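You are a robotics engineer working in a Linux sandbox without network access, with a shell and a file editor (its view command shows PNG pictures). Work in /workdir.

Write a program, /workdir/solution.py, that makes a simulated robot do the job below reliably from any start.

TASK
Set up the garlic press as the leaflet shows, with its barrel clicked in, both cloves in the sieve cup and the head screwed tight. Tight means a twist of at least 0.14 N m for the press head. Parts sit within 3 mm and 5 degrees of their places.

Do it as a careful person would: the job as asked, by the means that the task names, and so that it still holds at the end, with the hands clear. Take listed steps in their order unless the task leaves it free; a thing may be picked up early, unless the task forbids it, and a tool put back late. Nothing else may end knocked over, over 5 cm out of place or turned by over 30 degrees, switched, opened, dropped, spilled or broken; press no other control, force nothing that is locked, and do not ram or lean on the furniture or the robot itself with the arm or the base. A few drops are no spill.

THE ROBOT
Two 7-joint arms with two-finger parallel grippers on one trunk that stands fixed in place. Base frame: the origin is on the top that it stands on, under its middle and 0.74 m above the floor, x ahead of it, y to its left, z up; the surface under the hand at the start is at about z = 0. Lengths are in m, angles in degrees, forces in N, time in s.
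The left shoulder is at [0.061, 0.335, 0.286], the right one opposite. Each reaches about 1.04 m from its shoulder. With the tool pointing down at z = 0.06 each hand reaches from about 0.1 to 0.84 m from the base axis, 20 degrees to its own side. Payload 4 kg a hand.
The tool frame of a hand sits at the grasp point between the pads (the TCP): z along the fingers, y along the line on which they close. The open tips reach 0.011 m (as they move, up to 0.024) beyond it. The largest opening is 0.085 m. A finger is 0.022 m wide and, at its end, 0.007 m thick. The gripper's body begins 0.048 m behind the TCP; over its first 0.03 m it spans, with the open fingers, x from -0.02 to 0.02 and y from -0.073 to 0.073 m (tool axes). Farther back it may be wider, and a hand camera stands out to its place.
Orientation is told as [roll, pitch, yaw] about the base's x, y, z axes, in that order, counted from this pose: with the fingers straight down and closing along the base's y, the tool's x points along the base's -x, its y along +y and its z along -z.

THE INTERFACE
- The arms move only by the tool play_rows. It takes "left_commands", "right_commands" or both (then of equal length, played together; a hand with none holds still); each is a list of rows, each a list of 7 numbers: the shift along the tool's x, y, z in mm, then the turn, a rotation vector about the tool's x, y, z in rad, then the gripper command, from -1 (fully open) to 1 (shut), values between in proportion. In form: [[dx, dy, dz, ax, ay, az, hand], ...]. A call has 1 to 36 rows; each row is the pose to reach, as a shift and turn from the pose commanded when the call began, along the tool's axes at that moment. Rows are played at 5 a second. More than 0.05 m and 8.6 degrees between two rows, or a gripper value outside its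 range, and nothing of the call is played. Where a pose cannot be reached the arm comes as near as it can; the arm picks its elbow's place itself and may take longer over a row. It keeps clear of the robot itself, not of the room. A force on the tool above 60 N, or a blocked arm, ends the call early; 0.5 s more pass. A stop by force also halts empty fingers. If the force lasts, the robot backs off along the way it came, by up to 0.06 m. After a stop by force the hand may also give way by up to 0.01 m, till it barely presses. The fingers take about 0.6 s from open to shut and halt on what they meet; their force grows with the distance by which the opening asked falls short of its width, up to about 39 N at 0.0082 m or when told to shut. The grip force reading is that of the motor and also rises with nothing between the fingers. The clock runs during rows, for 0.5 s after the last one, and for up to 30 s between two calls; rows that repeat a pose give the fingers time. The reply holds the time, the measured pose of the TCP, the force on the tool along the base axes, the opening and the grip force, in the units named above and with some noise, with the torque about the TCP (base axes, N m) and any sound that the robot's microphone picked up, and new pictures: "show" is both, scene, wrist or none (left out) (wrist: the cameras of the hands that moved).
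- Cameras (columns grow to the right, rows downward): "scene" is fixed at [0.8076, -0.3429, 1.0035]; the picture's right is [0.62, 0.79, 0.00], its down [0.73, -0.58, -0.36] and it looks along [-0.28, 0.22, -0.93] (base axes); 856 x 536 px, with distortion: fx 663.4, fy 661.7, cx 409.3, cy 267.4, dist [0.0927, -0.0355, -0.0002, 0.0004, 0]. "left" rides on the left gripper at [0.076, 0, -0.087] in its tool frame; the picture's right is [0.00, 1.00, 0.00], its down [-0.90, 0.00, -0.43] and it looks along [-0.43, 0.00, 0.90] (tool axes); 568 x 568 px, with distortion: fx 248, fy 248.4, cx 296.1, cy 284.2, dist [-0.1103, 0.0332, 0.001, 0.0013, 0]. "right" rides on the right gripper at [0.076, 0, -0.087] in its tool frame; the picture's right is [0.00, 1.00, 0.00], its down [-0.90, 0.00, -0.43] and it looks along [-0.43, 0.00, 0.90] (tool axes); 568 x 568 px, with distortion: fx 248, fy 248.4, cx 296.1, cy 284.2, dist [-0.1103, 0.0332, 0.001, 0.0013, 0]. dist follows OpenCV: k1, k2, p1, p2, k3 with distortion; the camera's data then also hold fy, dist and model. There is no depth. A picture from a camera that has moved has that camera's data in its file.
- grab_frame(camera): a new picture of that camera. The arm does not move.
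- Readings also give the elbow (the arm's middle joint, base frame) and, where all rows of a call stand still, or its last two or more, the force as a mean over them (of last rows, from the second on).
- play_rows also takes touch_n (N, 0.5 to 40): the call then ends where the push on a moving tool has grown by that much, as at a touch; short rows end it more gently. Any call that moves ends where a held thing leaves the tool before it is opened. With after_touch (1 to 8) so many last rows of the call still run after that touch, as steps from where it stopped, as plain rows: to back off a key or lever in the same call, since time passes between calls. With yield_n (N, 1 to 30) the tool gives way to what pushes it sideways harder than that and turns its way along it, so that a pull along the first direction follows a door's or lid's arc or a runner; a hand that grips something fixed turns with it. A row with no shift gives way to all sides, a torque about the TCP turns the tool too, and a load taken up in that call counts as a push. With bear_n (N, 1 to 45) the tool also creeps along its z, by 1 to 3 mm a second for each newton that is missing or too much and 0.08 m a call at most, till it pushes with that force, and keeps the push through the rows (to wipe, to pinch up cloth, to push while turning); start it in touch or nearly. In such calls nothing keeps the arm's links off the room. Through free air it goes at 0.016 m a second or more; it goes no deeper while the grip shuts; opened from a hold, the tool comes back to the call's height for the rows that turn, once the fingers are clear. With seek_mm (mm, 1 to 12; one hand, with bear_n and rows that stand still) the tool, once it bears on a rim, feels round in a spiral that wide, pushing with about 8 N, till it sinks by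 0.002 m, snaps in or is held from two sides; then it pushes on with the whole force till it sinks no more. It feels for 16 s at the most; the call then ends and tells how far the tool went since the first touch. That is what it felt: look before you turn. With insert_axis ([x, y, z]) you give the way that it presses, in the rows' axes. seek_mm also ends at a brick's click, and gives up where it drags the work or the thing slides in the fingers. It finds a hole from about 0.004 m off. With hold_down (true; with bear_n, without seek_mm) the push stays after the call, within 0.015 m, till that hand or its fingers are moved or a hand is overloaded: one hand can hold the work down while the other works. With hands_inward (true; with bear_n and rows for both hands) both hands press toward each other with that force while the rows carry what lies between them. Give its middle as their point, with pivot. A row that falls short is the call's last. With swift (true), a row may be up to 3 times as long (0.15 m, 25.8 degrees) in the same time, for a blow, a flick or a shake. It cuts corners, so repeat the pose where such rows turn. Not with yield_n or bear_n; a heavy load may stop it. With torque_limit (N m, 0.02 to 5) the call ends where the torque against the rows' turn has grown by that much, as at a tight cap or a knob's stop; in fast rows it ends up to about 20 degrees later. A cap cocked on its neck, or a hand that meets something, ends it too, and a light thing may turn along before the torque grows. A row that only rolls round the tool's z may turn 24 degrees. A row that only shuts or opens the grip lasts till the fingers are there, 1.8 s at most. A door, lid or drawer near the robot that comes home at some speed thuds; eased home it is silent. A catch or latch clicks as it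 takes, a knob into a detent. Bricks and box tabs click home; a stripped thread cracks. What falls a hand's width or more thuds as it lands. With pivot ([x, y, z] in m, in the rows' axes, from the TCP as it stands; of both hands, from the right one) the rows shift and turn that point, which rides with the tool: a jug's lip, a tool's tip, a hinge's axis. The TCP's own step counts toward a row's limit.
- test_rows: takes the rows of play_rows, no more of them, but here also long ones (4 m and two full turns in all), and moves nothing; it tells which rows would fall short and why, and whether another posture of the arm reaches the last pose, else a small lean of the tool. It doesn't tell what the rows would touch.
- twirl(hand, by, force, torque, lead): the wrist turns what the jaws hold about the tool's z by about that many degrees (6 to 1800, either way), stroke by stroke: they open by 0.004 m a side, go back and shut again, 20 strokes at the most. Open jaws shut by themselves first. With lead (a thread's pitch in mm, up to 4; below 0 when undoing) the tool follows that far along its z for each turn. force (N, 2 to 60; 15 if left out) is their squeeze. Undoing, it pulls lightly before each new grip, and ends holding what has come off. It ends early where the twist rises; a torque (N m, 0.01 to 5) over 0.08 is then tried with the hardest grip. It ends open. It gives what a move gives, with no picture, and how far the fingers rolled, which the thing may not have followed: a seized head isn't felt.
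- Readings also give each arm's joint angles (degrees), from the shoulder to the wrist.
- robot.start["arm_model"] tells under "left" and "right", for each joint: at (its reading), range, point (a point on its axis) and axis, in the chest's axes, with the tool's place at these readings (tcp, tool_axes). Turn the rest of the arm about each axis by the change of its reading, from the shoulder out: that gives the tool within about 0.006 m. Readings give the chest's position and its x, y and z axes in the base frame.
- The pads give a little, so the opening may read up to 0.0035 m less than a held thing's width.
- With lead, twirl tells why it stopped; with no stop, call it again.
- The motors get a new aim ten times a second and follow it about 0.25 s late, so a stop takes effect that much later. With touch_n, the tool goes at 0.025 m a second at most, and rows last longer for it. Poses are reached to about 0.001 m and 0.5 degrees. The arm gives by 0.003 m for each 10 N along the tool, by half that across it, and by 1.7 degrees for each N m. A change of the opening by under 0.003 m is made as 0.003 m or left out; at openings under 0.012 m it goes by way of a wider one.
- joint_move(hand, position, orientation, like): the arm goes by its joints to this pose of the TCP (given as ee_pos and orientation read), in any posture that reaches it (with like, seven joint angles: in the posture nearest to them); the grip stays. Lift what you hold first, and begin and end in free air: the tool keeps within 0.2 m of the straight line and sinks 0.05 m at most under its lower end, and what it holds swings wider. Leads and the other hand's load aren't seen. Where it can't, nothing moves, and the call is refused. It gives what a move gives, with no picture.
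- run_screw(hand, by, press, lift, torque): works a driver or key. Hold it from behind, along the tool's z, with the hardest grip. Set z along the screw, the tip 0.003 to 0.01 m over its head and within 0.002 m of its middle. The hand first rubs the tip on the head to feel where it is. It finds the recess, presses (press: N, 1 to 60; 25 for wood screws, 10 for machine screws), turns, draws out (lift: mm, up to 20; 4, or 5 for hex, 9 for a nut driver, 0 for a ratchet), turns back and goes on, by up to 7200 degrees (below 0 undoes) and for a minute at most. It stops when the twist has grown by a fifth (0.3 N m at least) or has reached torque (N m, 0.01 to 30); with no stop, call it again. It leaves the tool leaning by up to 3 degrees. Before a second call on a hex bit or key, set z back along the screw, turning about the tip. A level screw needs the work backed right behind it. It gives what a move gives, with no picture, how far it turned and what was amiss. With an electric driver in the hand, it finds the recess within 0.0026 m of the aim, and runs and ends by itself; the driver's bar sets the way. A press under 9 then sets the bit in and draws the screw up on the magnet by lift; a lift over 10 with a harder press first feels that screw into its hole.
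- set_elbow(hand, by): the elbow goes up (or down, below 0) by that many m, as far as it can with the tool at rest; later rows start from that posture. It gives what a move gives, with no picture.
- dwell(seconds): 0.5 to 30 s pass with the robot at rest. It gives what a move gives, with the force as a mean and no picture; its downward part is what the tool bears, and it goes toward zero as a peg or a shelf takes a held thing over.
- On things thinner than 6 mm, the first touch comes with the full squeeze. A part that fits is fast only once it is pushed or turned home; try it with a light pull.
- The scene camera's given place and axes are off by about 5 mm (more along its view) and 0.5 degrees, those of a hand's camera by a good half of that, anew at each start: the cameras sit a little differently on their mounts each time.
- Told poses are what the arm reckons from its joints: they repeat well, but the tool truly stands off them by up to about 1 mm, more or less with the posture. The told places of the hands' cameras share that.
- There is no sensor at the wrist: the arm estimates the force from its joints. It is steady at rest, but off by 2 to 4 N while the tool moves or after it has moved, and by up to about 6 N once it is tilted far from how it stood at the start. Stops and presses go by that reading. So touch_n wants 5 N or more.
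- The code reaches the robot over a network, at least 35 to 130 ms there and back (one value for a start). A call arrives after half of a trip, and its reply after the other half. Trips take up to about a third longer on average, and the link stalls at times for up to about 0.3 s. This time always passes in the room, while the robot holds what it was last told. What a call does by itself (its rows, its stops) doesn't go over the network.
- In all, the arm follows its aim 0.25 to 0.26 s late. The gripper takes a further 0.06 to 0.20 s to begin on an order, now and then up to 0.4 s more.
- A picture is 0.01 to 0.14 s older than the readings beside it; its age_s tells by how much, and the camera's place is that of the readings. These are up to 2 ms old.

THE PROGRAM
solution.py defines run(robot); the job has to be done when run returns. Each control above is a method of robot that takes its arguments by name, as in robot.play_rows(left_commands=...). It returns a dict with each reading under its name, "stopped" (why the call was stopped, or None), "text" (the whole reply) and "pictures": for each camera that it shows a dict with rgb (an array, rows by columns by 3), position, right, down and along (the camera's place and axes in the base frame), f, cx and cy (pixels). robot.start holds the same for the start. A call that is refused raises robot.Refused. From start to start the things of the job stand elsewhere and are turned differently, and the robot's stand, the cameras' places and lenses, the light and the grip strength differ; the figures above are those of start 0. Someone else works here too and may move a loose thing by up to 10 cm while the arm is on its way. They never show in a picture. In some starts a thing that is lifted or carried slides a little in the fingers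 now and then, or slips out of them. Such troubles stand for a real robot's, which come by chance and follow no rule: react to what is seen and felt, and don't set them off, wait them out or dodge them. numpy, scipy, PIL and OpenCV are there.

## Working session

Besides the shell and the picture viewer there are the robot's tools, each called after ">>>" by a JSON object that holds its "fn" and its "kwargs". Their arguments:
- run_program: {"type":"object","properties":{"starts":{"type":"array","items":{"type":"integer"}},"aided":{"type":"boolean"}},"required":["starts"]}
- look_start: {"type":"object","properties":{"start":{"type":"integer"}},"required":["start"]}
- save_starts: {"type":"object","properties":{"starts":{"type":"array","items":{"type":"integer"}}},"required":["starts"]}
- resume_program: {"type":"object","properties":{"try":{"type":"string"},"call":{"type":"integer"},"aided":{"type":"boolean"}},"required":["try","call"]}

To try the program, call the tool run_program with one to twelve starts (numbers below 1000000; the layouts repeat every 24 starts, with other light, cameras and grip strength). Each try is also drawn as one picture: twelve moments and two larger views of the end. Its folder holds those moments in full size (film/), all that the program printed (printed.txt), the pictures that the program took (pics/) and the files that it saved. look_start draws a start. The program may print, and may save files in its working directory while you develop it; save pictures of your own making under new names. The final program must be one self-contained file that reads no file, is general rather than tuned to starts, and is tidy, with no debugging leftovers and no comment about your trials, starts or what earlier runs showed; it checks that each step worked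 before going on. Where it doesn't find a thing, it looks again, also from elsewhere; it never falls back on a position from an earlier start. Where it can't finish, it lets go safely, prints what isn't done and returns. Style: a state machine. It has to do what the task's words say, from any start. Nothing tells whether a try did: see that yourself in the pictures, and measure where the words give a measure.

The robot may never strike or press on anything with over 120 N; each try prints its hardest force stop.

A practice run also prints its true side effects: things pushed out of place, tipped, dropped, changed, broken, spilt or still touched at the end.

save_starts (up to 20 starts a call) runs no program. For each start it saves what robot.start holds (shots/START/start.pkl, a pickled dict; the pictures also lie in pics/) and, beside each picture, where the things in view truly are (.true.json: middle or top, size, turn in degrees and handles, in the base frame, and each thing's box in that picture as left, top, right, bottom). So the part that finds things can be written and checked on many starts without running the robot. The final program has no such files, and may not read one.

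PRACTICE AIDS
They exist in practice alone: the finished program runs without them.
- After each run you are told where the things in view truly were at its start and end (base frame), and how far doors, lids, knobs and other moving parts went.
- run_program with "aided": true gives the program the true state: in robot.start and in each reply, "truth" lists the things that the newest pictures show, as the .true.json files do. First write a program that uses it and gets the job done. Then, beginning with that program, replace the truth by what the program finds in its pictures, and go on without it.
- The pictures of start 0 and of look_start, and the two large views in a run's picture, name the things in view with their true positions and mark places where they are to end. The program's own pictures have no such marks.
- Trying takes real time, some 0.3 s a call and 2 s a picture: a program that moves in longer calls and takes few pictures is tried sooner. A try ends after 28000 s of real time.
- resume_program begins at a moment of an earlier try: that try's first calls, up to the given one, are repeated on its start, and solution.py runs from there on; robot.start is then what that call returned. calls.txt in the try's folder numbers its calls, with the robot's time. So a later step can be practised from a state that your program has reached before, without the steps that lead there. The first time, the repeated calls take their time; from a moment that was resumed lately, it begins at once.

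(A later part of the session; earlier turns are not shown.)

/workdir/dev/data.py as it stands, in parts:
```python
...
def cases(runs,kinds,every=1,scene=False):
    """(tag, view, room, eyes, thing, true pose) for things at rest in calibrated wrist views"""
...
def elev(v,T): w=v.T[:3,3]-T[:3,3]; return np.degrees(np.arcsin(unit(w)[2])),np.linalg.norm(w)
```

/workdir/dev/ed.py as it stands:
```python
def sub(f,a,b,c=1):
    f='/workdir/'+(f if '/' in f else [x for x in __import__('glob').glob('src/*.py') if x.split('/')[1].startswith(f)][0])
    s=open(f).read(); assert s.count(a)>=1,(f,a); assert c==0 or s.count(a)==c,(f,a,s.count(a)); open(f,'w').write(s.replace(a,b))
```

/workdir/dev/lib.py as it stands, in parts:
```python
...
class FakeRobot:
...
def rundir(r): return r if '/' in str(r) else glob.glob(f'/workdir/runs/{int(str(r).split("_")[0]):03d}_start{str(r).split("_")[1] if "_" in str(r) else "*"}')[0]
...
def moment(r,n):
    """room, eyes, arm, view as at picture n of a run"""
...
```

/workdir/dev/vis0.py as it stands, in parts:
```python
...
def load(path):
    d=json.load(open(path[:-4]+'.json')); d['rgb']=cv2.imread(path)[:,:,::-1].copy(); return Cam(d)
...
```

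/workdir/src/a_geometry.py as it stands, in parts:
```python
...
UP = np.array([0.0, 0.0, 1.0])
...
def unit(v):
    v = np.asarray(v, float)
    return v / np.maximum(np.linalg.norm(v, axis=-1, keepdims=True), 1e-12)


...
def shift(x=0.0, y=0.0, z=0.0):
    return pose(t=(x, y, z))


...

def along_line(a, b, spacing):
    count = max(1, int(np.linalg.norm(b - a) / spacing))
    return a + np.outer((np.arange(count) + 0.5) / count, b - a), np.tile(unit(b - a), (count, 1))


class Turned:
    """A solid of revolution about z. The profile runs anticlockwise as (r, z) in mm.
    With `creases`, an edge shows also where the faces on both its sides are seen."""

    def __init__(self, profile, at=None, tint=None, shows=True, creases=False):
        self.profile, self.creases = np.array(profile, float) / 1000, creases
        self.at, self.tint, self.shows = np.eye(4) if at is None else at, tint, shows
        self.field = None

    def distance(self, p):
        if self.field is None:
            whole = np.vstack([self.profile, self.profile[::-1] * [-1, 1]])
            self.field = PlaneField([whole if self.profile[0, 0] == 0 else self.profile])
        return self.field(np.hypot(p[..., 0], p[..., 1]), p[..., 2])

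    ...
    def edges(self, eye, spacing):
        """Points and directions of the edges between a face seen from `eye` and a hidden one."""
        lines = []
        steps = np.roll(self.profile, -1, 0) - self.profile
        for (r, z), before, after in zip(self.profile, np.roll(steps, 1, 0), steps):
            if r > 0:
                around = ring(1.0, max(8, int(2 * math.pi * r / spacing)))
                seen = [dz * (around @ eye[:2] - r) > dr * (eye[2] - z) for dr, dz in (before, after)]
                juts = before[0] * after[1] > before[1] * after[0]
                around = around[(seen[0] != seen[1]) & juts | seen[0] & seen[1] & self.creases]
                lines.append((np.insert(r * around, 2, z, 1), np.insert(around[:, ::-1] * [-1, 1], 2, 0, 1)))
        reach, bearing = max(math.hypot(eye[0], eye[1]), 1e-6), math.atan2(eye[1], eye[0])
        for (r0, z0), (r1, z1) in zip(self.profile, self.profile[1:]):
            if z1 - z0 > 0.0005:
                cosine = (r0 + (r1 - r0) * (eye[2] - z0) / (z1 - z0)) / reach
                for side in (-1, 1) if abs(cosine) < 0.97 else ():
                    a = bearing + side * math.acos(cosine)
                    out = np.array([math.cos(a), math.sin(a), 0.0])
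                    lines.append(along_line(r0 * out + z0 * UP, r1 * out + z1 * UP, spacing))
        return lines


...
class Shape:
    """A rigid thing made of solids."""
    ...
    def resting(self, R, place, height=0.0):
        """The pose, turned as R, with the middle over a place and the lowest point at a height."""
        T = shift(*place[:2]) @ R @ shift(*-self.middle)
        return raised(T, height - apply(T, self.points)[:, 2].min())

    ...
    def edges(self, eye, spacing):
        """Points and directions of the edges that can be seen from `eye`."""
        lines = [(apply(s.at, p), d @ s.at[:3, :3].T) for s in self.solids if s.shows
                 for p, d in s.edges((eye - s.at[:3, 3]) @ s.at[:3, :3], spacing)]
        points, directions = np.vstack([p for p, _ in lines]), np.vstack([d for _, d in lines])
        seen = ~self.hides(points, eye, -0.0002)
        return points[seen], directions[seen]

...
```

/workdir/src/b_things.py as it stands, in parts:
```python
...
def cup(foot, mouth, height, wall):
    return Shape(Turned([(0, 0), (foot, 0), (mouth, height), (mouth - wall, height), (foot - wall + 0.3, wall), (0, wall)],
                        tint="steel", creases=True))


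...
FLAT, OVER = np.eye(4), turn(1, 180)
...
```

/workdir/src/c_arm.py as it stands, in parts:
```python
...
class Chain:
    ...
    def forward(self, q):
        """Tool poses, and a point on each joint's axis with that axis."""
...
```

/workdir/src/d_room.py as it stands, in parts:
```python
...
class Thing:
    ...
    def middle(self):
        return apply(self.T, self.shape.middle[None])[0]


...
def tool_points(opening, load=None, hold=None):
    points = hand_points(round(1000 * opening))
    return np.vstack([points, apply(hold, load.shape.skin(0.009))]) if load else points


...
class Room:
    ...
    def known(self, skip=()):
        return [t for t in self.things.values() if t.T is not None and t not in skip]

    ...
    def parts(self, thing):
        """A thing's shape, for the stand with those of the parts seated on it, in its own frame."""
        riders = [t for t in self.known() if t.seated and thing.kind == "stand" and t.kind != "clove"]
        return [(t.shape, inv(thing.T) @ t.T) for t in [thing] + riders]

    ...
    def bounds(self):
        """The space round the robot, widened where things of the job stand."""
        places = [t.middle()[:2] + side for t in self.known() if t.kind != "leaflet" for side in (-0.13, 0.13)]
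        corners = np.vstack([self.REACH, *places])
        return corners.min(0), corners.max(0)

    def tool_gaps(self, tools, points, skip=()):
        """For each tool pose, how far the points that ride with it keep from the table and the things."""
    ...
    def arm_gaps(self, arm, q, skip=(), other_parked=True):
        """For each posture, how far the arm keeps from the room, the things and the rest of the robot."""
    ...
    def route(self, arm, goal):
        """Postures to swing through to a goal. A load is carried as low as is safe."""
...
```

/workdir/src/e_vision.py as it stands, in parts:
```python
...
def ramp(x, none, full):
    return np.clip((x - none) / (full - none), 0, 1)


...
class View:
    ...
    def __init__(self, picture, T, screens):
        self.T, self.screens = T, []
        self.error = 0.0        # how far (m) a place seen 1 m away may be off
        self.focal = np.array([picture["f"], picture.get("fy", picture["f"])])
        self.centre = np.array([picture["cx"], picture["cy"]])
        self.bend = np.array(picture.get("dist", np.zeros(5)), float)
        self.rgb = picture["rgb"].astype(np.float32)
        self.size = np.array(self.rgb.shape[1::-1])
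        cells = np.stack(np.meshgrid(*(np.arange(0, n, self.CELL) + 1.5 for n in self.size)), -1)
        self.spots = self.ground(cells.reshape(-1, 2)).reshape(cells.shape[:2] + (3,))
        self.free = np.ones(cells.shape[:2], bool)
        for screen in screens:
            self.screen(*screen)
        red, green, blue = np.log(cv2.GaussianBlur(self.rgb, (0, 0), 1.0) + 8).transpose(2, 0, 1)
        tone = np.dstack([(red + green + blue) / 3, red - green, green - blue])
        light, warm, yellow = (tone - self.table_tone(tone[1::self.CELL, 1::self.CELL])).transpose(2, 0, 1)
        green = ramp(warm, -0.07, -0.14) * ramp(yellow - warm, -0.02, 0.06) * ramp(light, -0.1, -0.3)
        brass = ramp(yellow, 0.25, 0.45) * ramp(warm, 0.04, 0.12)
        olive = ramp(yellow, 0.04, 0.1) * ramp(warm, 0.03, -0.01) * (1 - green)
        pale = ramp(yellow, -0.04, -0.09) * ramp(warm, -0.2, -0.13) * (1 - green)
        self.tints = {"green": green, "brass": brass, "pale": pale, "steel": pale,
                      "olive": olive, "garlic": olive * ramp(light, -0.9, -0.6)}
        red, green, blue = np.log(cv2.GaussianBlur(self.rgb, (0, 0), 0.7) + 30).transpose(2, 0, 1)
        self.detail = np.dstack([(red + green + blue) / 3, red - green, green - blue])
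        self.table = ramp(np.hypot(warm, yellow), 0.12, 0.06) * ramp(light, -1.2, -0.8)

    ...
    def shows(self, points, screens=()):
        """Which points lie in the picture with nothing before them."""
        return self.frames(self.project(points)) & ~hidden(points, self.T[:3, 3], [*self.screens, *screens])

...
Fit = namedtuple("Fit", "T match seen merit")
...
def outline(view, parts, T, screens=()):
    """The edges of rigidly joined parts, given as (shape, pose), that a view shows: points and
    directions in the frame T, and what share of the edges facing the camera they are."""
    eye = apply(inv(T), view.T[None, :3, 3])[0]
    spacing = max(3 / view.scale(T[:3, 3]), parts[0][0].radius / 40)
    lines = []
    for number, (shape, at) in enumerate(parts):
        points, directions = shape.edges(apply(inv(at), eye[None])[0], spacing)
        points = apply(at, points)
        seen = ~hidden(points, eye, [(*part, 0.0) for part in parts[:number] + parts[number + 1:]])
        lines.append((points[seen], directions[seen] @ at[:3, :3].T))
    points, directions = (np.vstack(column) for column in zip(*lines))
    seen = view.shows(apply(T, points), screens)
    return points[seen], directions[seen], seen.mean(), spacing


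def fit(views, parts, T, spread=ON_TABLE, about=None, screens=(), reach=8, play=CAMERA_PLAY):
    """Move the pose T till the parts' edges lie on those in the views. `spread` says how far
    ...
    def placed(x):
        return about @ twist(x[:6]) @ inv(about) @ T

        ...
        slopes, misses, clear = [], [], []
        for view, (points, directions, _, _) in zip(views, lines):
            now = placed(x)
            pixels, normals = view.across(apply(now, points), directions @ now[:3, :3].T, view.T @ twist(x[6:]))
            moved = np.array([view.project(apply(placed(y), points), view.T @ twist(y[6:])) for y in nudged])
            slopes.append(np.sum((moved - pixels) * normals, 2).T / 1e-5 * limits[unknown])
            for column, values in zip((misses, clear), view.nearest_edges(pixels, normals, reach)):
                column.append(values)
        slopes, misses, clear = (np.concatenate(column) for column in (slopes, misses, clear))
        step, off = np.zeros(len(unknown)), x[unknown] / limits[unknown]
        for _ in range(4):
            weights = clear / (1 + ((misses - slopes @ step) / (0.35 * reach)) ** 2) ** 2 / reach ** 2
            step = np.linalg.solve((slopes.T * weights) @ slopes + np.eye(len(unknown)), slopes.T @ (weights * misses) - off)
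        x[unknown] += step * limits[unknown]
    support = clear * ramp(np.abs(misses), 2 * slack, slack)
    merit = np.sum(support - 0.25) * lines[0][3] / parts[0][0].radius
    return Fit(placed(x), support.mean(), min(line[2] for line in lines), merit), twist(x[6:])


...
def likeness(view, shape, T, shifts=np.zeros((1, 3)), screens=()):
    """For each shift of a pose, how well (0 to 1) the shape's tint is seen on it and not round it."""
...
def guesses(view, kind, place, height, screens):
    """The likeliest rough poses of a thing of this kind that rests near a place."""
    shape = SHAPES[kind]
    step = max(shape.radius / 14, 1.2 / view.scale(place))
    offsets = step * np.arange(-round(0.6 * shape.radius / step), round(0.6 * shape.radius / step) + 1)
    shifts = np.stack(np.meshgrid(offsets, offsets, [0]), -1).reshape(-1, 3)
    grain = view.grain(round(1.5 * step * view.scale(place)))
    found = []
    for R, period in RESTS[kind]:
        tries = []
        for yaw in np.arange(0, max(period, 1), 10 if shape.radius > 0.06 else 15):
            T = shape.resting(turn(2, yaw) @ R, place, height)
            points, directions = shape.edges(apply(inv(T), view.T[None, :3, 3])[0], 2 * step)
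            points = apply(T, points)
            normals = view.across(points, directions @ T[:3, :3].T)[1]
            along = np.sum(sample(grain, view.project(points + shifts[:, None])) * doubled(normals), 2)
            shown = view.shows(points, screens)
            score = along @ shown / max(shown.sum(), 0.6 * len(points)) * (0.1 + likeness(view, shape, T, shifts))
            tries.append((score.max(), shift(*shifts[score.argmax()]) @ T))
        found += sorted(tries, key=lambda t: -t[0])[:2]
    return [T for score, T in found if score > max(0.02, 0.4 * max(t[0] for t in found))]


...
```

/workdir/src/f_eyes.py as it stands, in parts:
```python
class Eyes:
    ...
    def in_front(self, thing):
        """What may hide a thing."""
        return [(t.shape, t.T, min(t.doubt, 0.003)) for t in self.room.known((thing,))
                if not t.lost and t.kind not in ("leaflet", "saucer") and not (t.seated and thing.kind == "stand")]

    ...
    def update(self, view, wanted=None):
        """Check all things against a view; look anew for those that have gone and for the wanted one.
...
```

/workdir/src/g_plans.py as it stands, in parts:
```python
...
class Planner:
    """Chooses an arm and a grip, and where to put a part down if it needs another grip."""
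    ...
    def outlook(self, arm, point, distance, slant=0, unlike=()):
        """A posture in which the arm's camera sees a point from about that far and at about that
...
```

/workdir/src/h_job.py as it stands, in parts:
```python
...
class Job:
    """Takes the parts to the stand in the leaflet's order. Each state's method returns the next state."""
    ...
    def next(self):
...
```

View /workdir/tmp/m.png

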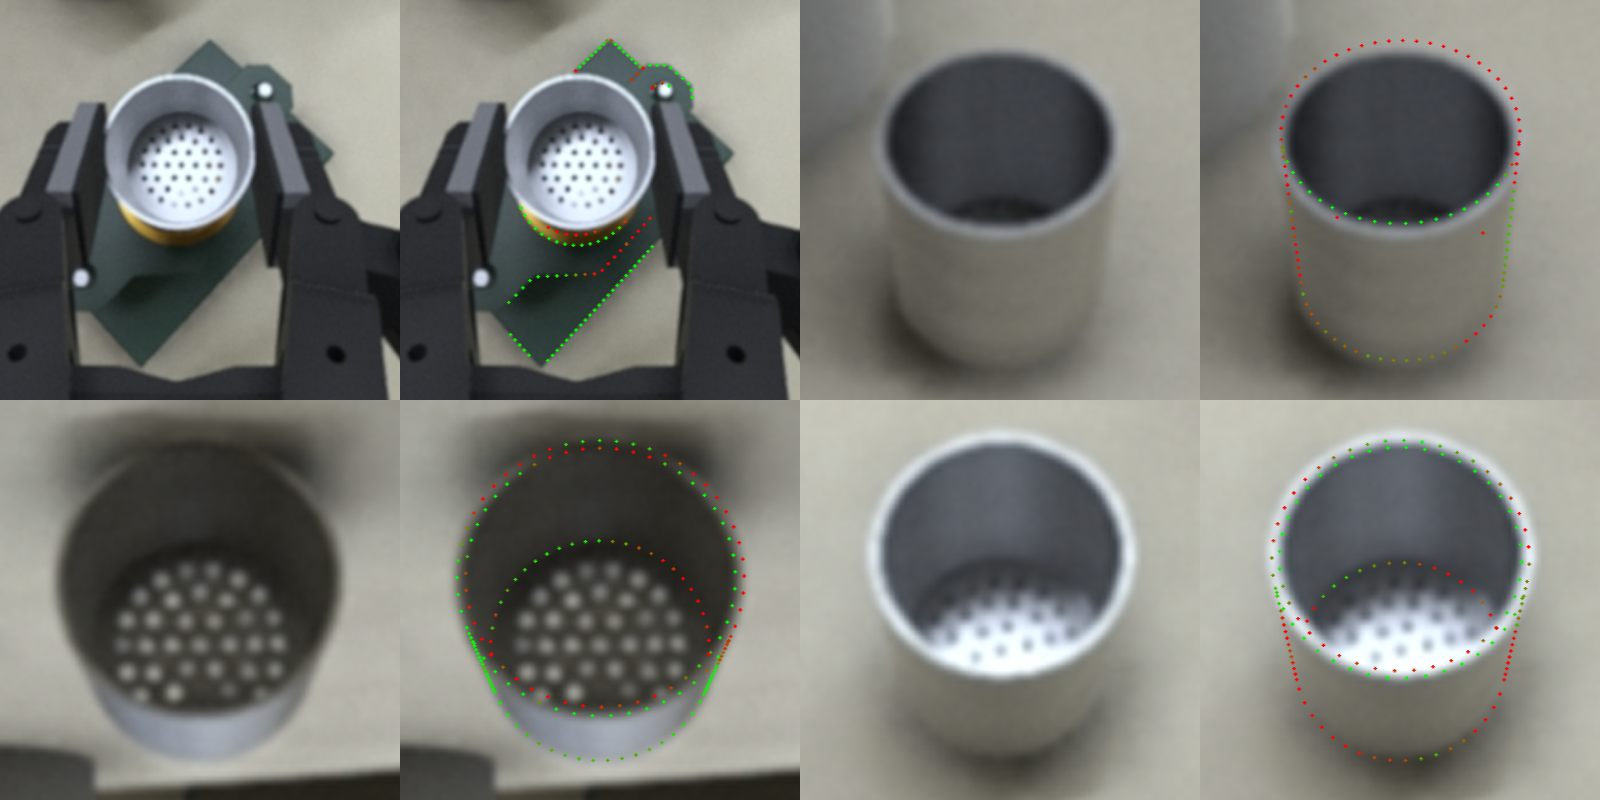

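```bash
cd /workdir && cat dev/lib.py dev/show.py dev/data.py dev/t_sep.py; ls runs | tail -8
```

```text
# offline access to the sources
import glob,json,pickle,sys,time
for _f in sorted(glob.glob('/workdir/src/*.py')):
    exec(compile(open(_f).read(),_f,'exec'),globals())
np.set_printoptions(precision=4,suppress=True,linewidth=200)
def start(n): return pickle.load(open(f'/workdir/shots/{n}/start.pkl','rb'))
def loadpic(path):
    d=json.load(open(path[:-4]+'.json')); d['rgb']=cv2.imread(path)[:,:,::-1].copy(); return d
NAMES={'press stand':'stand','steel catch cup':'catch cup','press yoke':'yoke','steel sieve cup':'sieve cup','brass barrel':'barrel','press head':'head','leaflet':'leaflet','white saucer':'saucer','plump garlic clove':'clove'}
def truth(n):
    out={}
    for cam in ('left','right','scene'):
        k=0
        for t in json.load(open(f'/workdir/shots/{n}/pics/000_{cam}.true.json'))['things']:
            name=NAMES.get(t['name'])
            if name=='leaflet' and abs(t['centre'][2]-0.133)>0.01: continue
            if name=='clove':
                if any(np.allclose(t['centre'],o['centre']) for o in out.values()): continue
                name='second clove' if 'first clove' in out else 'first clove'
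            if name: out[name]=t
    return out
def true_pose(name,t):
    c=np.array(t['centre']); R=turn(2,t['yaw'])
    if name=='head': R=R@turn(1,90)
    if 'clove' in name: R=R@turn(2,90)
    sh=SHAPES['clove' if 'clove' in name else name]
    return shift(*c)@R@shift(*-sh.middle)
class FakeRobot:
    class Refused(Exception): pass
    def __init__(s,st): s.start=st
def montage(ims,cols,out):
    h=max(i.shape[0] for i in ims); w=max(i.shape[1] for i in ims); rows=(len(ims)+cols-1)//cols
    M=np.zeros((rows*h,cols*w,3),np.uint8)
    for k,i in enumerate(ims): M[k//cols*h:k//cols*h+i.shape[0],k%cols*w:k%cols*w+i.shape[1]]=i
    cv2.imwrite(out,M[:,:,::-1])
def classmap(v):
    col={'green':(0,255,0),'brass':(255,128,0),'pale':(0,128,255),'garlic':(255,255,0)}
    im=sum(v.tints[k][...,None]*np.array(c) for k,c in col.items())+v.table[...,None]*70
    fr=cv2.resize(v.free.astype(np.uint8),tuple(v.size),interpolation=0)
    im=np.clip(im,0,255)*(0.35+0.65*fr[...,None])
    return im.astype(np.uint8)
def wrist_view(path,opening=85,extra=()):
    p=loadpic(path); side='left' if 'left' in path else 'right'
    st=start(0); a=Arm(FakeRobot(st),side,None)
    T=camera_pose(p); tool=T@inv(a.mount)
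    v=View(p,T,[(hand_shape(opening),tool,0.002)]+list(extra)); v.tool=tool
    return v
def overlay(im,v,shape,T,col=(255,0,0),k=1):
    P,D,_,_=outline(v,[(shape,FLAT)],T)
    for u in v.project(apply(T,P)): cv2.circle(im,tuple(np.round((u*k+(k-1)/2)*16).astype(int)),8 if k==1 else 14,col,-1,cv2.LINE_AA,4)
def robot_screens(st,cam):
    rb=FakeRobot(st); arms=[Arm(rb,s,None) for s in('left','right')]
    screens=[(MAST,np.eye(4),0.01)]
    for a in arms:
        b=a.chain.balls(*a.chain.forward(a.q[None])[:2])[0]; b=np.vstack([b[0]*[1,1,0.2],b]); B=np.r_[0.055,BALLS]
        if a.side==cam: screens+=[(Balls(b[:LINKS],B[:LINKS]),np.eye(4),0.005),(hand_shape(85),a.T,0.002)]
        else: screens.append((Balls(b,B),np.eye(4),0.005))
    return screens
def true_room(n,doubt=0.001):
    st=start(n); rb=FakeRobot(st); arms=[Arm(rb,s,None) for s in('left','right')]; room=Room(arms)
    tr={}
    for m in (n%24,n%24+24):
        if m<40: tr.update(truth(m))
    for k,t in tr.items():
        T=true_pose(k,t)
        if 'clove' in k: T[2,3]=0.0112
        else: T[2,3]-=apply(T,room.things[k].shape.points)[:,2].min()
        room.put(room.things[k],T,0.01 if k=='leaflet' else doubt)
    return room
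def set_q(arm,q): arm.q=np.array(q,float); arm.T=arm.chain.forward(arm.q[None])[0][0]

def rundir(r): return r if '/' in str(r) else glob.glob(f'/workdir/runs/{int(str(r).split("_")[0]):03d}_start{str(r).split("_")[1] if "_" in str(r) else "*"}')[0]
def looks(r): return pickle.load(open(rundir(r)+'/looks.pkl','rb'))
def picfile(r,n):
    d=rundir(r); return [f for f in sorted(glob.glob(d+'/pics/*.png'),key=lambda f:int(f.split('/')[-1].split('_')[0])) if '/000_' not in f][looks(r)[n]['order']-len(looks(r))]
def moment(r,n):
    """room, eyes, arm, view as at picture n of a run"""
    d=rundir(r); L=looks(r)[n]; st=pickle.load(open(d+'/calls.pkl','rb'))[0][2]
    rb=FakeRobot(st); arms=[Arm(rb,s,None) for s in('left','right')]; room=Room(arms)
    for k,t in L['things'].items(): room.things[k].__dict__.update(t)
    for a,x in zip(arms,L['arms']): a.__dict__.update(x); a.load=x['load'] and room.things[x['load']]
    arm={'left':arms[0],'right':arms[1]}.get(L['side'])
    v=View(loadpic(picfile(r,n)),L['T'],room.screens(arm)); v.error=L['error']; v.truth=L['truth']
    return room,Eyes(rb,room),arm,v
def showfit(v,parts,T,screens=(),size=400,margin=1.25):
    """zoomed crop; green = supported edge points, red = unsupported"""
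    P,D,_,_=outline(v,parts,T,screens); u,nrm=v.across(apply(T,P),D@T[:3,:3].T)
    miss,clear=v.nearest_edges(u,nrm,1.5); sup=clear*ramp(np.abs(miss),1.6,0.8)
    c=(u.min(0)+u.max(0))/2; half=np.ptp(u,axis=0).max()/2*margin; k=size/2/half
    M=np.array([[k,0,size/2-k*c[0]],[0,k,size/2-k*c[1]]]); im=cv2.warpAffine(v.rgb.astype(np.uint8),M,(size,size),flags=cv2.INTER_CUBIC); raw=im.copy()
    for p,s_ in zip(u@M[:,:2].T+M[:,2],sup): cv2.circle(im,tuple(np.round(p*16).astype(int)),18,(int(255*(1-s_)),int(255*s_),0),-1,cv2.LINE_AA,4)
    return raw,im
from lib import *
# show.py run  n:thing ...   -> tmp/m.png (raw | fit)
ims=[]
for a in sys.argv[2:]:
    n,name=a.split(':'); room,eyes,arm,v=moment(sys.argv[1],int(n))
    if not name: ims+=[cv2.resize(v.rgb.astype(np.uint8),(400,400) if arm else (400,250)),cv2.resize(classmap(v),(400,400) if arm else (400,250))]; continue
    t=[t for k,t in room.things.items() if k.startswith(name)][0]
    if arm and arm.load is t:
        try: eyes.in_hand(v,arm)
        except Trouble as e: print(e)
        f=fit([v],[(t.shape,FLAT)],t.T,np.full(6,1e-5),screens=eyes.in_front(t),reach=2)[0]
    else: f=fit([v],room.parts(t),t.T,screens=eyes.in_front(t),reach=8)[0]
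    print(a,f'm{f.match:.2f} s{f.seen:.2f} M{f.merit:.1f}',np.round(1000*f.T[:3,3],1))
    ims+=showfit(v,room.parts(t),f.T,eyes.in_front(t))
montage(ims,4,'/workdir/tmp/m.png')
from lib import *
import os
def cases(runs,kinds,every=1,scene=False):
    """(tag, view, room, eyes, thing, true pose) for things at rest in calibrated wrist views"""
    for r in runs:
        L=looks(r); seen=set()
        for n in sorted(L)[::every]:
            l=L[n]
            if (l['side']=='scene')!=scene or l['error']>0.025: continue
            key=tuple(np.round(l['T'][:3].ravel(),1))
            if key in seen: continue
            seen.add(key); m=None
            for t in l['truth']:
                kind=NAMES.get(t['name'])
                if kind not in kinds or any(a['load'] and kind in a['load'] for a in l['arms']): continue
                if kind!='head' and t['tilt']>(2 if kind!='clove' else 15): continue
                if m is None: m=moment(r,n)
                room,eyes,arm,v=m
                c=np.array(t['centre']); th=min((x for x in room.things.values() if x.kind==kind),key=lambda x:9 if x.T is None else np.linalg.norm(x.middle()-c))
                if kind in('head','clove','yoke','stand'):
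                    if th.T is None or np.linalg.norm(th.middle()-c)>0.012: continue
                    T=shift(*(c-th.middle())[:2])@th.T
                else: T=shift(*c)@shift(*-th.shape.middle)
                yield f'{r}:{n}',v,room,eyes,th,T
def elev(v,T): w=v.T[:3,3]-T[:3,3]; return np.degrees(np.arcsin(unit(w)[2])),np.linalg.norm(w)
from data import *
RUNS=['28_0','28_2','28_5','20','22']
rng=np.random.default_rng(0); R={}
def stats(v,th,f,sc):
    P,D,_,_=outline(v,[(th.shape,FLAT)],f.T,sc); u,nrm=v.across(apply(f.T,P),D@f.T[:3,:3].T)
    slack=max(0.8,0.0005*v.scale(f.T[:3,3])); miss,clear=v.nearest_edges(u,nrm,2*slack); near=ramp(np.abs(miss),2*slack,slack)
    g=sample(v.grain(1),u+miss[:,None]*nrm); e=v.edginess(u+miss[:,None]*nrm,nrm,1); cosd=e/np.maximum(np.linalg.norm(g,axis=1),1e-6)
    return f.match,np.mean(clear*near*ramp(cosd,0.5,0.85)),np.mean(clear*near*ramp(cosd,0.75,0.95)),likeness(v,th.shape,f.T,screens=sc)[0]
for tag,v,room,eyes,th,T in cases(RUNS,sys.argv[1].split(','),every=int(sys.argv[2])):
    e,d=elev(v,T); sc=eyes.in_front(th)
    if d>0.45 or outline(v,[(th.shape,FLAT)],T,sc)[2]<0.6 or th.seated: continue
    for off in (0.0015,0.012,0.02,0.035):
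        a=rng.uniform(0,6.28); f=fit([v],[(th.shape,FLAT)],shift(off*np.cos(a),off*np.sin(a))@T,screens=sc,reach=6)[0]
        if f.seen<0.5: continue
        true=np.linalg.norm((f.T-T)[:2,3])<0.004
        if true and off>0.002: continue
        R.setdefault((th.kind,true),[]).append(stats(v,th,f,sc))
        if true and (R[th.kind,true][-1][1]<0.4 or R[th.kind,true][-1][3]<0.3): print('  weak',tag,th.kind,f'el{e:.0f} d{d:.2f}',np.round(R[th.kind,true][-1],2))
for (k,true),r in sorted(R.items()):
    r=np.array(r); q=[0,10,50] if true else [100,90,50]
    print(f'{k:10s}',true,len(r),*[f'{n}{np.round(np.percentile(r[:,i],q),2)}' for i,n in enumerate(('old','o1','o2','alike'))],'prod',np.round(np.percentile(r[:,1]*r[:,3],q),2))
027_start6
028_start0
028_start2
028_start5
029_start15
029_start2
029_start5
029_start6
```

```bash
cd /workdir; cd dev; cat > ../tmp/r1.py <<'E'
from lib import *
room,eyes,arm,v=moment('29_6',55)
pl=Planner(room); y=room.things['yoke']
print(room.bounds(), [a.q for a in room.arms])
for a in room.arms:
    c,q=pl.outlook(a,y.middle(),0.22,15); print(a.side,c,q)
c,q=pl.outlook(arm,y.middle(),0.22,15)
pts=tool_points(arm.opening)
way=np.linspace(arm.q,q,15)
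print(np.round(room.arm_gaps(arm,way,other_parked=False),3)); print(np.round(room.tool_gaps(arm.chain.forward(way)[0],pts),3))
print(np.round(arm.chain.forward(way)[0][:,:3,3],2))
t=time.time()
try: print(room.route(arm,q))
except Trouble as e: print(e)
print(time.time()-t)
E
PYTHONPATH=. python ../tmp/r1.py
```

```text
Traceback (most recent call last):
  File "/workdir/dev/../tmp/r1.py", line 1, in <module>
    from lib import *
  File "/workdir/dev/lib.py", line 4, in <module>
    exec(compile(open(_f).read(),_f,'exec'),globals())
    ~~~~^^^^^^^^^^^^^^^^^^^^^^^^^^^^^^^^^^^^^^^^^^^^^^
  File "/workdir/src/a_geometry.py", line 7, in <module>
    import cv2
ModuleNotFoundError: No module named 'cv2'
```

```bash
cd /workdir/dev; cat >> lib.py <<'E'
def job_at(r,n,state=None):
    d=rundir(r); st=pickle.load(open(d+'/calls.pkl','rb'))[0][2]
    snap=[x for x in pickle.load(open(d+'/snaps.pkl','rb')) if x[0]==n and (not state or x[1]==state)][0]
    job=Job(FakeRobot(st)); dd=pickle.loads(snap[2])
    def live(x):
        if isinstance(x, tuple) and x and isinstance(x[0], str):
            if x[0] == '@arm': return next(a for a in job.arms if a.side == x[1])
            if x[0] == '@thing': return job.things[x[1]]
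            if x[0] == '@nt': return globals()[x[1]](*[live(v) for v in x[2]])
            if x[0] == '@counter': return Counter({live(k): v for k, v in x[1]})
        return [live(v) for v in x] if isinstance(x, list) else x
    for o, f in [(job, dd['job']), (job.planner, dd['planner']), *zip(job.arms, dd['arms']), *((job.things[k], f) for k, f in dd['things'].items())]:
        o.__dict__.update({k: live(v) for k, v in f.items()})
    return job
E
cat > py <<'E'
#!/bin/bash
PYTHONPATH=/workdir/dev:$PYTHONPATH exec python "$@"
E
chmod +x py
cat > ../tmp/r1.py <<'E'
from lib import *
job=job_at('29_6',57,'inspect'); room=job.room; arm=job.arm
pl=Planner(room); y=room.things['yoke']
for t in room.known(): print(t.name,np.round(t.middle(),3),round(t.doubt,4),t.lost)
c,q=pl.outlook(arm,y.middle(),0.22,15); print(c,q)
pts=tool_points(arm.opening)
way=np.linspace(arm.q,q,15)
print(np.round(room.arm_gaps(arm,way,other_parked=False),3)); print(np.round(room.tool_gaps(arm.chain.forward(way)[0],pts),3))
print(np.round(arm.chain.forward(way)[0][[0,-1],:3,3],2))
t=time.time()
try: print(room.route(arm,q))
except Trouble as e: print(e)
print(time.time()-t)
E
./py ../tmp/r1.py
```

```text
leaflet [0.469 0.213 0.132] 0.0431 False
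stand [ 0.484 -0.093  0.044] 0.0008 False
saucer [ 0.246 -0.167  0.008] 0.001 False
catch cup [ 0.484 -0.093  0.031] 0.0 False
yoke [ 0.885 -0.081  0.005] 0.0012 False
barrel [ 0.541 -0.299  0.029] 0.002 False
sieve cup [ 0.672 -0.27   0.022] 0.0025 False
head [ 0.707 -0.141  0.027] 0.001 False
first clove [ 0.263 -0.163  0.011] 0.001 False
second clove [ 0.224 -0.169  0.011] 0.0009 False
1.2025594346771924 [ 37.192   70.2673  15.8345  34.8542  18.6152  60.5075 -70.9457]
[0.122 0.118 0.102 0.086 0.07  0.055 0.04  0.026 0.012 0.009 0.019 0.005 0.016 0.003 0.02 ]
[0.13  0.124 0.06  0.044 0.039 0.042 0.056 0.074 0.09  0.082 0.078 0.078 0.08  0.08  0.08 ]
[[ 0.49 -0.09  0.14]
 [ 0.8  -0.03  0.1 ]]
no free way for the right arm
7.641788721084595
```

```bash
cd /workdir/dev; cat ed.py; cat > t_cup.py <<'E'
from data import *
RUNS=['28_0','28_2','28_5','29_2','29_5','29_6','29_15']+sys.argv[3:]
rng=np.random.default_rng(0); R={}
for tag,v,room,eyes,th,T in cases(RUNS,sys.argv[1].split(','),every=int(sys.argv[2])):
    e,d=elev(v,T); sc=eyes.in_front(th)
    if d>0.4 or T[2,3]>0.005 or outline(v,[(th.shape,FLAT)],T,sc)[2]<0.6: continue
    for off in (0.0015,0.012,0.02,0.035,-1):
        a=rng.uniform(0,6.28); T0=shift(off*np.cos(a),off*np.sin(a))@T if off>0 else th.shape.resting(OVER,T[:2,3])
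        f=fit([v],[(th.shape,FLAT)],T0,screens=sc,reach=6)[0]
        if f.seen<0.5: continue
        err=np.linalg.norm((f.T-T)[:2,3]); true='over' if off<0 else str(err<0.004)
        if true=='True' and off>0.002: continue
        al=likeness(v,th.shape,f.T,screens=sc)[0]
        R.setdefault((th.kind,true),[]).append((f.match,f.merit,al,1000*err))
        if true=='True': good=f,al
        if true=='True' and (f.match<0.48 or al<0.25): print('  weak',tag,th.kind,f'el{e:.0f} d{d:.2f}',np.round(R[th.kind,true][-1],2))
        if true=='over': R[th.kind,true][-1]=(f.match/good[0].match,f.merit/good[0].merit,al/good[1],0)
for (k,true),r in sorted(R.items()):
    r=np.array(r); q=[0,10,50] if true=='True' else [100,90,50]
    print(f'{k:10s}',true,len(r),*[f'{n}{np.round(np.percentile(r[:,i],q if i<3 else [50,90]),2)}' for i,n in enumerate(('match','merit','alike','err'))])
E
time python t_cup.py "sieve cup,catch cup,barrel" 1
```

```text
def sub(f,a,b,c=1):
    f='/workdir/'+(f if '/' in f else [x for x in __import__('glob').glob('src/*.py') if x.split('/')[1].startswith(f)][0])
    s=open(f).read(); assert s.count(a)>=1,(f,a); assert c==0 or s.count(a)==c,(f,a,s.count(a)); open(f,'w').write(s.replace(a,b))
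  weak 29_2:174 sieve cup el69 d0.24 [0.47 3.26 0.89 1.06]
  weak 29_5:44 sieve cup el29 d0.36 [0.83 7.8  0.1  0.43]
  weak 29_5:61 sieve cup el31 d0.37 [0.82 5.18 0.18 1.36]
  weak 29_5:81 sieve cup el37 d0.39 [0.68 3.6  0.13 0.53]
  weak 29_15:16 catch cup el69 d0.23 [0.46 3.45 0.97 0.13]
  weak 29_15:25 sieve cup el72 d0.22 [0.46 2.64 0.97 0.67]
  weak 29_15:43 sieve cup el55 d0.28 [0.39 1.77 0.82 0.57]
  weak 29_15:90 sieve cup el54 d0.31 [0.43 2.37 0.87 0.99]
  weak 29_15:92 sieve cup el52 d0.29 [0.44 1.76 0.92 0.77]
barrel     False 107 match[0.38 0.27 0.13] merit[ 2.56  0.34 -2.03] alike[0.82 0.59 0.41] err[19.43 36.95]
barrel     True 39 match[0.64 0.7  0.78] merit[4.09 6.21 9.5 ] alike[0.7  0.72 0.81] err[0.9  2.15]
barrel     over 38 match[0.76 0.72 0.62] merit[0.49 0.47 0.36] alike[1.16 1.13 1.06] err[0. 0.]
catch cup  False 53 match[0.34 0.24 0.07] merit[ 1.27 -0.1  -2.6 ] alike[0.86 0.66 0.35] err[19.68 36.84]
catch cup  True 18 match[0.46 0.53 0.63] merit[3.45 4.58 6.2 ] alike[0.91 0.93 0.96] err[0.52 1.  ]
catch cup  over 18 match[0.82 0.62 0.55] merit[0.54 0.26 0.12] alike[0.99 0.97 0.91] err[0. 0.]
sieve cup  False 126 match[0.34 0.2  0.09] merit[ 1.26 -0.69 -2.12] alike[0.78 0.54 0.28] err[19.73 38.31]
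sieve cup  True 46 match[0.39 0.48 0.6 ] merit[1.76 2.54 4.83] alike[0.1  0.54 0.93] err[1.02 1.86]
sieve cup  over 46 match[1.13 1.06 0.95] merit[0.93 0.74 0.61] alike[3.3  1.11 0.93] err[0. 0.]
real	1m30.738s
user	1m35.317s
sys	0m1.223s
```

```bash
cd /workdir; python dev/show.py 29_15 16:catch 25:sieve 43:sieve 90:sieve; cp tmp/m.png tmp/m1.png; python dev/show.py 29_5 44:sieve 81:sieve 44: ; python - <<'E'
import cv2,numpy as np
a=cv2.imread('/workdir/tmp/m1.png'); b=cv2.imread('/workdir/tmp/m.png')
cv2.imwrite('/workdir/tmp/m.png',cv2.resize(np.vstack([a,b]),None,fx=0.75,fy=0.75,interpolation=cv2.INTER_AREA))
E
```

```text
16:catch m0.46 s1.00 M3.4 [557.1 -65.1   0. ]
25:sieve m0.46 s0.87 M2.6 [ 633.5 -179.5    0. ]
43:sieve m0.39 s0.91 M1.8 [ 632.4 -179.9    0. ]
90:sieve m0.43 s1.00 M2.4 [ 634. -180.    0.]
44:sieve m0.83 s1.00 M7.8 [ 292.4 -323.9    0. ]
81:sieve m0.58 s0.71 M2.2 [ 292.7 -324.4   44. ]
```

View /workdir/tmp/m.png

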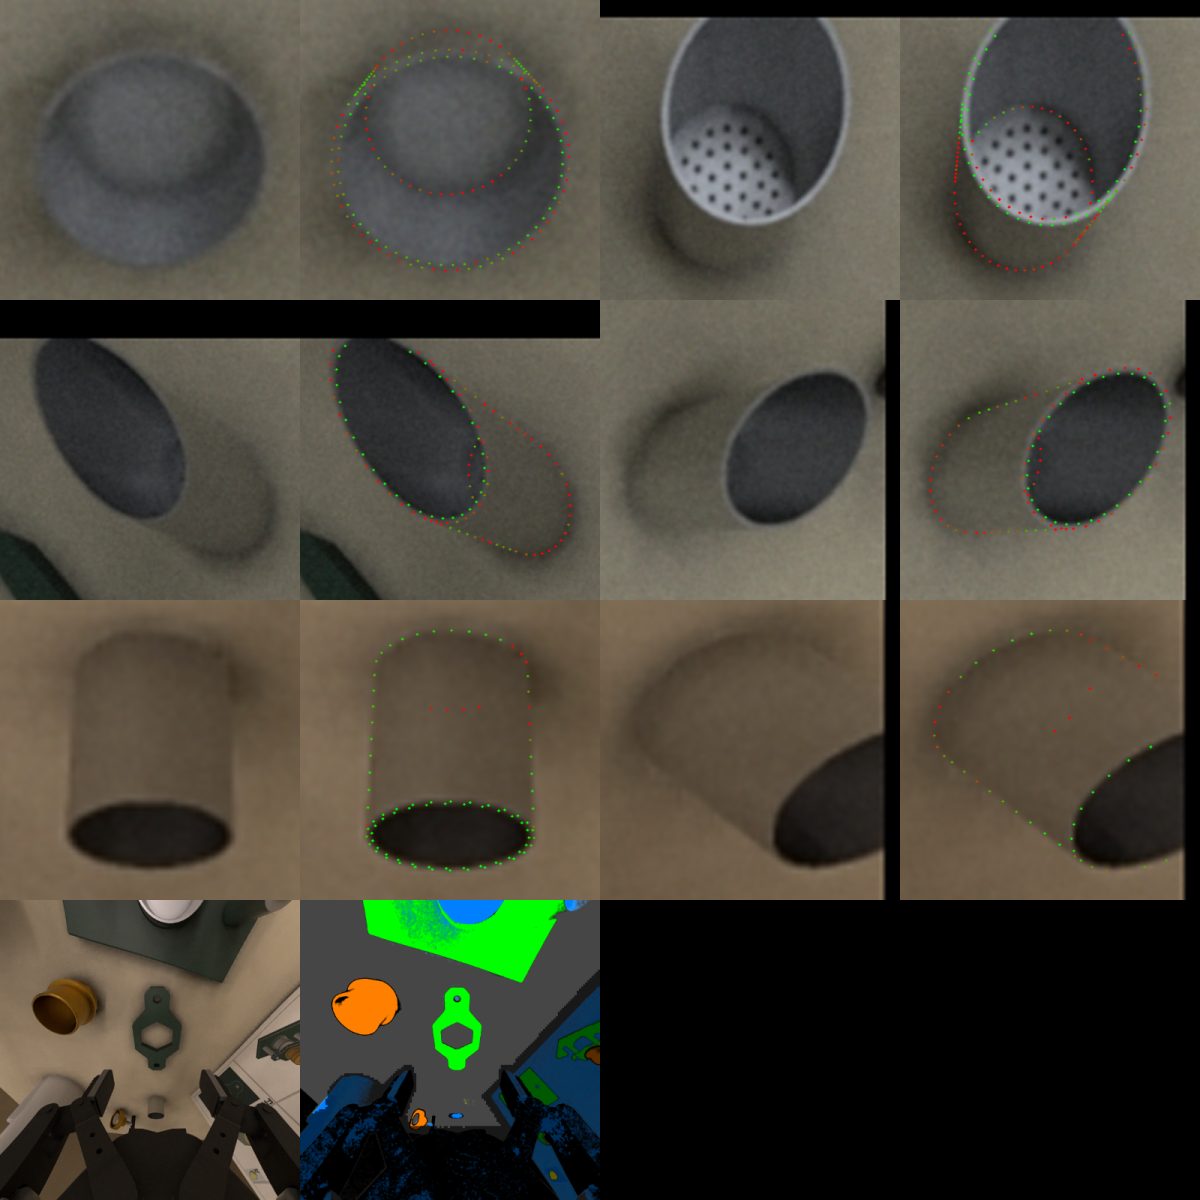

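```bash
cd /workdir; cp -r src tmp/src_ctx7a; cat > tmp/e4.py <<'E'
import sys; sys.path.insert(0,'dev')
from ed import sub
sub('a','''    With `creases`, an edge shows also where the faces on both its sides are seen."""

    def __init__(self, profile, at=None, tint=None, shows=True, creases=False):
        self.profile, self.creases = np.array(profile, float) / 1000, creases
''','''    With `creases`, an edge shows also where the faces on both its sides are seen. With a
    `lip`, only that point of the profile makes a sure edge: polished walls mirror the table."""

    def __init__(self, profile, at=None, tint=None, shows=True, creases=False, lip=None):
        self.profile, self.creases = np.array(profile, float) / 1000, creases
        self.lip, self.sure = lip, 1.0 if lip is None else 0.25
''')
sub('a','''        for (r, z), before, after in zip(self.profile, np.roll(steps, 1, 0), steps):
''','''        for number, ((r, z), before, after) in enumerate(zip(self.profile, np.roll(steps, 1, 0), steps)):
''')
sub('a','''                lines.append((np.insert(r * around, 2, z, 1), np.insert(around[:, ::-1] * [-1, 1], 2, 0, 1)))
''','''                sure = 1.0 if number == self.lip else self.sure
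                lines.append((np.insert(r * around, 2, z, 1), sure * np.insert(around[:, ::-1] * [-1, 1], 2, 0, 1)))
''')
sub('a','''along_line(r0 * out + z0 * UP, r1 * out + z1 * UP, spacing))''','''along_line(r0 * out + z0 * UP, r1 * out + z1 * UP, spacing, self.sure))''')
sub('a','''def along_line(a, b, spacing):''','''def along_line(a, b, spacing, sure=1.0):''')
sub('a','''np.tile(unit(b - a), (count, 1))''','''np.tile(sure * unit(b - a), (count, 1))''')
sub('a','''        """Points and directions of the edges that can be seen from `eye`."""''','''        """Points and directions of the edges that can be seen from `eye`. The length of a
        direction tells how surely the edge shows there."""''')
sub('b','tint="steel", creases=True))','tint="steel", creases=True, lip=3))')
sub('e','''        self.tints = {"green": green, "brass": brass, "pale": pale, "steel": pale,
''','''        dark = ramp(light, -0.45, -0.7) * (1 - green) * (1 - brass)
        self.tints = {"green": green, "brass": brass, "pale": pale, "steel": np.maximum(pale, dark),
''')
sub('e','''        slopes, misses, clear = (np.concatenate(column) for column in (slopes, misses, clear))
''','''        slopes, misses, clear = (np.concatenate(column) for column in (slopes, misses, clear))
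        sure = np.linalg.norm(np.vstack([line[1] for line in lines]), axis=1)
''')
sub('e','weights = clear / (1 + ((misses','weights = sure * clear / (1 + ((misses')
sub('e','''    merit = np.sum(support - 0.25) * lines[0][3] / parts[0][0].radius
    return Fit(placed(x), support.mean(), min''','''    merit = sure @ (support - 0.25) * lines[0][3] / parts[0][0].radius
    return Fit(placed(x), sure @ support / sure.sum(), min''')
sub('e','''            shown = view.shows(points, screens)
            score = along @ shown / max(shown.sum(), 0.6 * len(points)) * (0.1''','''            sure = np.linalg.norm(directions, axis=1)
            shown = sure * view.shows(points, screens)
            score = along @ shown / max(shown.sum(), 0.6 * sure.sum()) * (0.1''')
sub('e','''    return points[seen], directions[seen], seen.mean(), spacing''','''    return points[seen], directions[seen], np.average(seen, weights=np.linalg.norm(directions, axis=1)), spacing''')
E
python tmp/e4.py; cd dev; time python t_cup.py "sieve cup,catch cup" 1
```

```text
catch cup  False 54 match[0.39 0.2  0.09] merit[ 1.06 -0.36 -1.27] alike[0.86 0.59 0.37] err[19.95 35.62]
catch cup  True 18 match[0.57 0.58 0.67] merit[2.51 2.6  3.31] alike[0.73 0.77 0.93] err[0.63 2.19]
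catch cup  over 18 match[0.66 0.54 0.52] merit[0.23 0.11 0.06] alike[1.1  1.04 0.91] err[0. 0.]
sieve cup  False 120 match[0.43 0.15 0.08] merit[ 1.15 -0.48 -1.05] alike[0.87 0.54 0.31] err[19.95 37.87]
sieve cup  True 45 match[0.52 0.62 0.68] merit[1.53 2.08 2.71] alike[0.53 0.65 0.84] err[0.98 2.07]
sieve cup  over 45 match[1.25 0.95 0.76] merit[0.84 0.49 0.26] alike[1.08 1.03 0.99] err[0. 0.]
real	1m5.965s
user	1m17.929s
sys	0m1.118s
```

```bash
cd /workdir/dev; cat > ../tmp/r2.py <<'E'
from data import *
for tag,v,room,eyes,th,T in cases(['28_0','28_2','28_5','29_2','29_5','29_6','29_15'],['catch cup']):
    e,d=elev(v,T); sc=eyes.in_front(th)
    if d>0.4 or T[2,3]>0.005 or outline(v,[(th.shape,FLAT)],T,sc)[2]<0.6: continue
    out=[]
    for sure,lip in ((1,3),(0.25,3),(0.25,2)):
        s=th.shape.solids[0]; s.sure=sure; s.lip=lip
        f=fit([v],[(th.shape,FLAT)],T,screens=sc,reach=6)[0]
        w=unit((v.T[:3,3]-T[:3,3])[:2]); dd=1000*(f.T-T)[:2,3]
        out.append(f'm{f.match:.2f} to{dd@w:+.1f} sd{dd@[-w[1],w[0]]:+.1f}')
    print(f'{tag:9s} el{e:.0f} d{d:.2f} e{v.error}',*out,sep=' | ')
E
./py ../tmp/r2.py
```

```text
28_0:20   el70 d0.23 e0.004 | m0.64 to-0.1 sd-0.5 | m0.70 to+0.0 sd-0.6 | m0.57 to-0.0 sd-0.5
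28_0:22   el65 d0.18 e0.004 | m0.64 to-0.0 sd-0.3 | m0.71 to+0.0 sd-0.4 | m0.54 to+0.0 sd-0.3
28_2:23   el58 d0.22 e0.004 | m0.67 to+1.1 sd+0.2 | m0.70 to+2.5 sd+0.3 | m0.68 to+1.1 sd+0.2
28_2:25   el52 d0.17 e0.004 | m0.63 to+0.5 sd+0.0 | m0.67 to+2.4 sd-0.0 | m0.67 to+0.7 sd+0.0
28_5:19   el70 d0.23 e0.004 | m0.73 to+0.7 sd+0.7 | m0.69 to+1.1 sd+0.3 | m0.77 to+0.7 sd+0.8
29_2:21   el85 d0.23 e0.004 | m0.82 to+0.0 sd+0.1 | m0.81 to-0.1 sd-0.3 | m0.81 to+0.0 sd+0.1
29_2:25   el58 d0.22 e0.004 | m0.63 to+0.5 sd+0.0 | m0.70 to+2.1 sd-0.1 | m0.66 to+0.6 sd-0.1
29_2:27   el53 d0.17 e0.004 | m0.56 to+0.0 sd+0.2 | m0.59 to+0.6 sd+0.2 | m0.57 to+0.1 sd+0.1
29_5:17   el84 d0.24 e0.004 | m0.83 to+1.0 sd+0.3 | m0.87 to+0.5 sd+0.1 | m0.82 to+1.1 sd+0.3
29_5:21   el70 d0.23 e0.004 | m0.71 to+0.4 sd+0.6 | m0.68 to+0.8 sd+0.1 | m0.73 to+0.4 sd+0.7
29_6:20   el71 d0.23 e0.004 | m0.74 to+0.4 sd-0.2 | m0.65 to+0.9 sd+0.1 | m0.79 to+0.4 sd-0.3
29_6:24   el70 d0.23 e0.004 | m0.51 to+0.2 sd+0.6 | m0.57 to-0.1 sd+0.1 | m0.43 to+0.1 sd-1.6
29_15:16  el69 d0.23 e0.004 | m0.46 to+0.1 sd+0.1 | m0.58 to-0.0 sd+0.0 | m0.41 to+0.3 sd+0.2
29_15:19  el84 d0.35 e0.004 | m0.67 to-0.0 sd+0.5 | m0.78 to+0.1 sd+0.9 | m0.62 to+0.8 sd+2.1
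29_15:21  el70 d0.23 e0.004 | m0.54 to-0.1 sd+0.0 | m0.62 to-0.2 sd+0.1 | m0.53 to+0.3 sd-0.5
29_15:25  el71 d0.22 e0.004 | m0.55 to+0.1 sd-0.3 | m0.58 to-0.2 sd+0.3 | m0.58 to+0.3 sd-0.5
29_15:30  el70 d0.23 e0.004 | m0.54 to+0.6 sd+0.0 | m0.60 to+0.4 sd+0.5 | m0.53 to+0.6 sd-0.3
29_15:34  el71 d0.22 e0.004 | m0.56 to+0.3 sd-0.7 | m0.59 to+0.0 sd+0.1 | m0.61 to+0.3 sd-0.9
```

```bash
cd /workdir; python - <<'E'
import sys; sys.path.insert(0,'dev')
from ed import sub
sub('e','weights = sure * clear / (1 + ((misses','weights = sure ** POW * clear / (1 + ((misses')
sub('e','Fit = namedtuple','POW = 1\nFit = namedtuple')
E
cd dev; cat > ../tmp/r2.py <<'E'
from data import *
import lib
def cupv(foot,mouth,h,wall,v):
    if v=='2': return Shape(Turned([(0,0),(foot,0),(mouth,h),(mouth-wall,h),(foot-wall+.3,wall),(0,wall)],tint='steel',creases=True,lip=3))
    if v=='3': return Shape(Turned([(0,0),(foot,0),(mouth,h-.3),(mouth-wall/2,h),(mouth-wall,h-.3),(foot-wall+.3,wall),(0,wall)],tint='steel',creases=True,lip=3))
D={'catch cup':(22.4,27.1,32,1.5),'sieve cup':(20,20,44,1.2)}
S={(k,v):cupv(*d,v) for k,d in D.items() for v in '23'}
R={}; rng=np.random.default_rng(0)
for tag,v,room,eyes,th,T in cases(['28_0','28_2','28_5','29_2','29_5','29_6','29_15'],list(D)):
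    e,d=elev(v,T); sc=eyes.in_front(th)
    if d>0.3 or T[2,3]>0.005 or outline(v,[(th.shape,FLAT)],T,sc)[2]<0.6: continue
    a=rng.uniform(0,6.28); T0=shift(.002*np.cos(a),.002*np.sin(a))@T
    for var in '23':
        for p in (0,0.5,1):
            lib.POW=p
            f=fit([v],[(S[th.kind,var],FLAT)],T0,screens=sc,reach=6)[0]
            R.setdefault((th.kind,var,p),[]).append((f.match,1000*np.linalg.norm((f.T-T)[:2,3])))
for k,r in sorted(R.items()): r=np.array(r); print(k,len(r),np.round(np.percentile(r[:,0],[0,10,50]),2),np.round(np.percentile(r[:,1],[50,90,100]),2))
E
./py ../tmp/r2.py
```

```text
('catch cup', '2', 0) 17 [0.56 0.57 0.67] [0.52 1.   1.08]
('catch cup', '2', 0.5) 17 [0.57 0.58 0.65] [0.57 0.89 1.6 ]
('catch cup', '2', 1) 17 [0.57 0.58 0.67] [0.63 2.23 2.64]
('catch cup', '3', 0) 17 [0.54 0.6  0.66] [0.89 1.89 2.38]
('catch cup', '3', 0.5) 17 [0.53 0.6  0.67] [1.24 1.89 2.39]
('catch cup', '3', 1) 17 [0.51 0.59 0.66] [1.28 1.8  2.37]
('sieve cup', '2', 0) 30 [0.49 0.6  0.66] [0.95 1.78 1.84]
('sieve cup', '2', 0.5) 30 [0.52 0.6  0.66] [0.95 1.8  2.08]
('sieve cup', '2', 1) 30 [0.49 0.6  0.65] [0.96 1.8  2.17]
('sieve cup', '3', 0) 30 [0.51 0.59 0.74] [1.3  1.91 2.39]
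('sieve cup', '3', 0.5) 30 [0.5  0.59 0.74] [1.32 1.94 2.42]
('sieve cup', '3', 1) 30 [0.5  0.59 0.74] [1.44 1.97 2.45]
```

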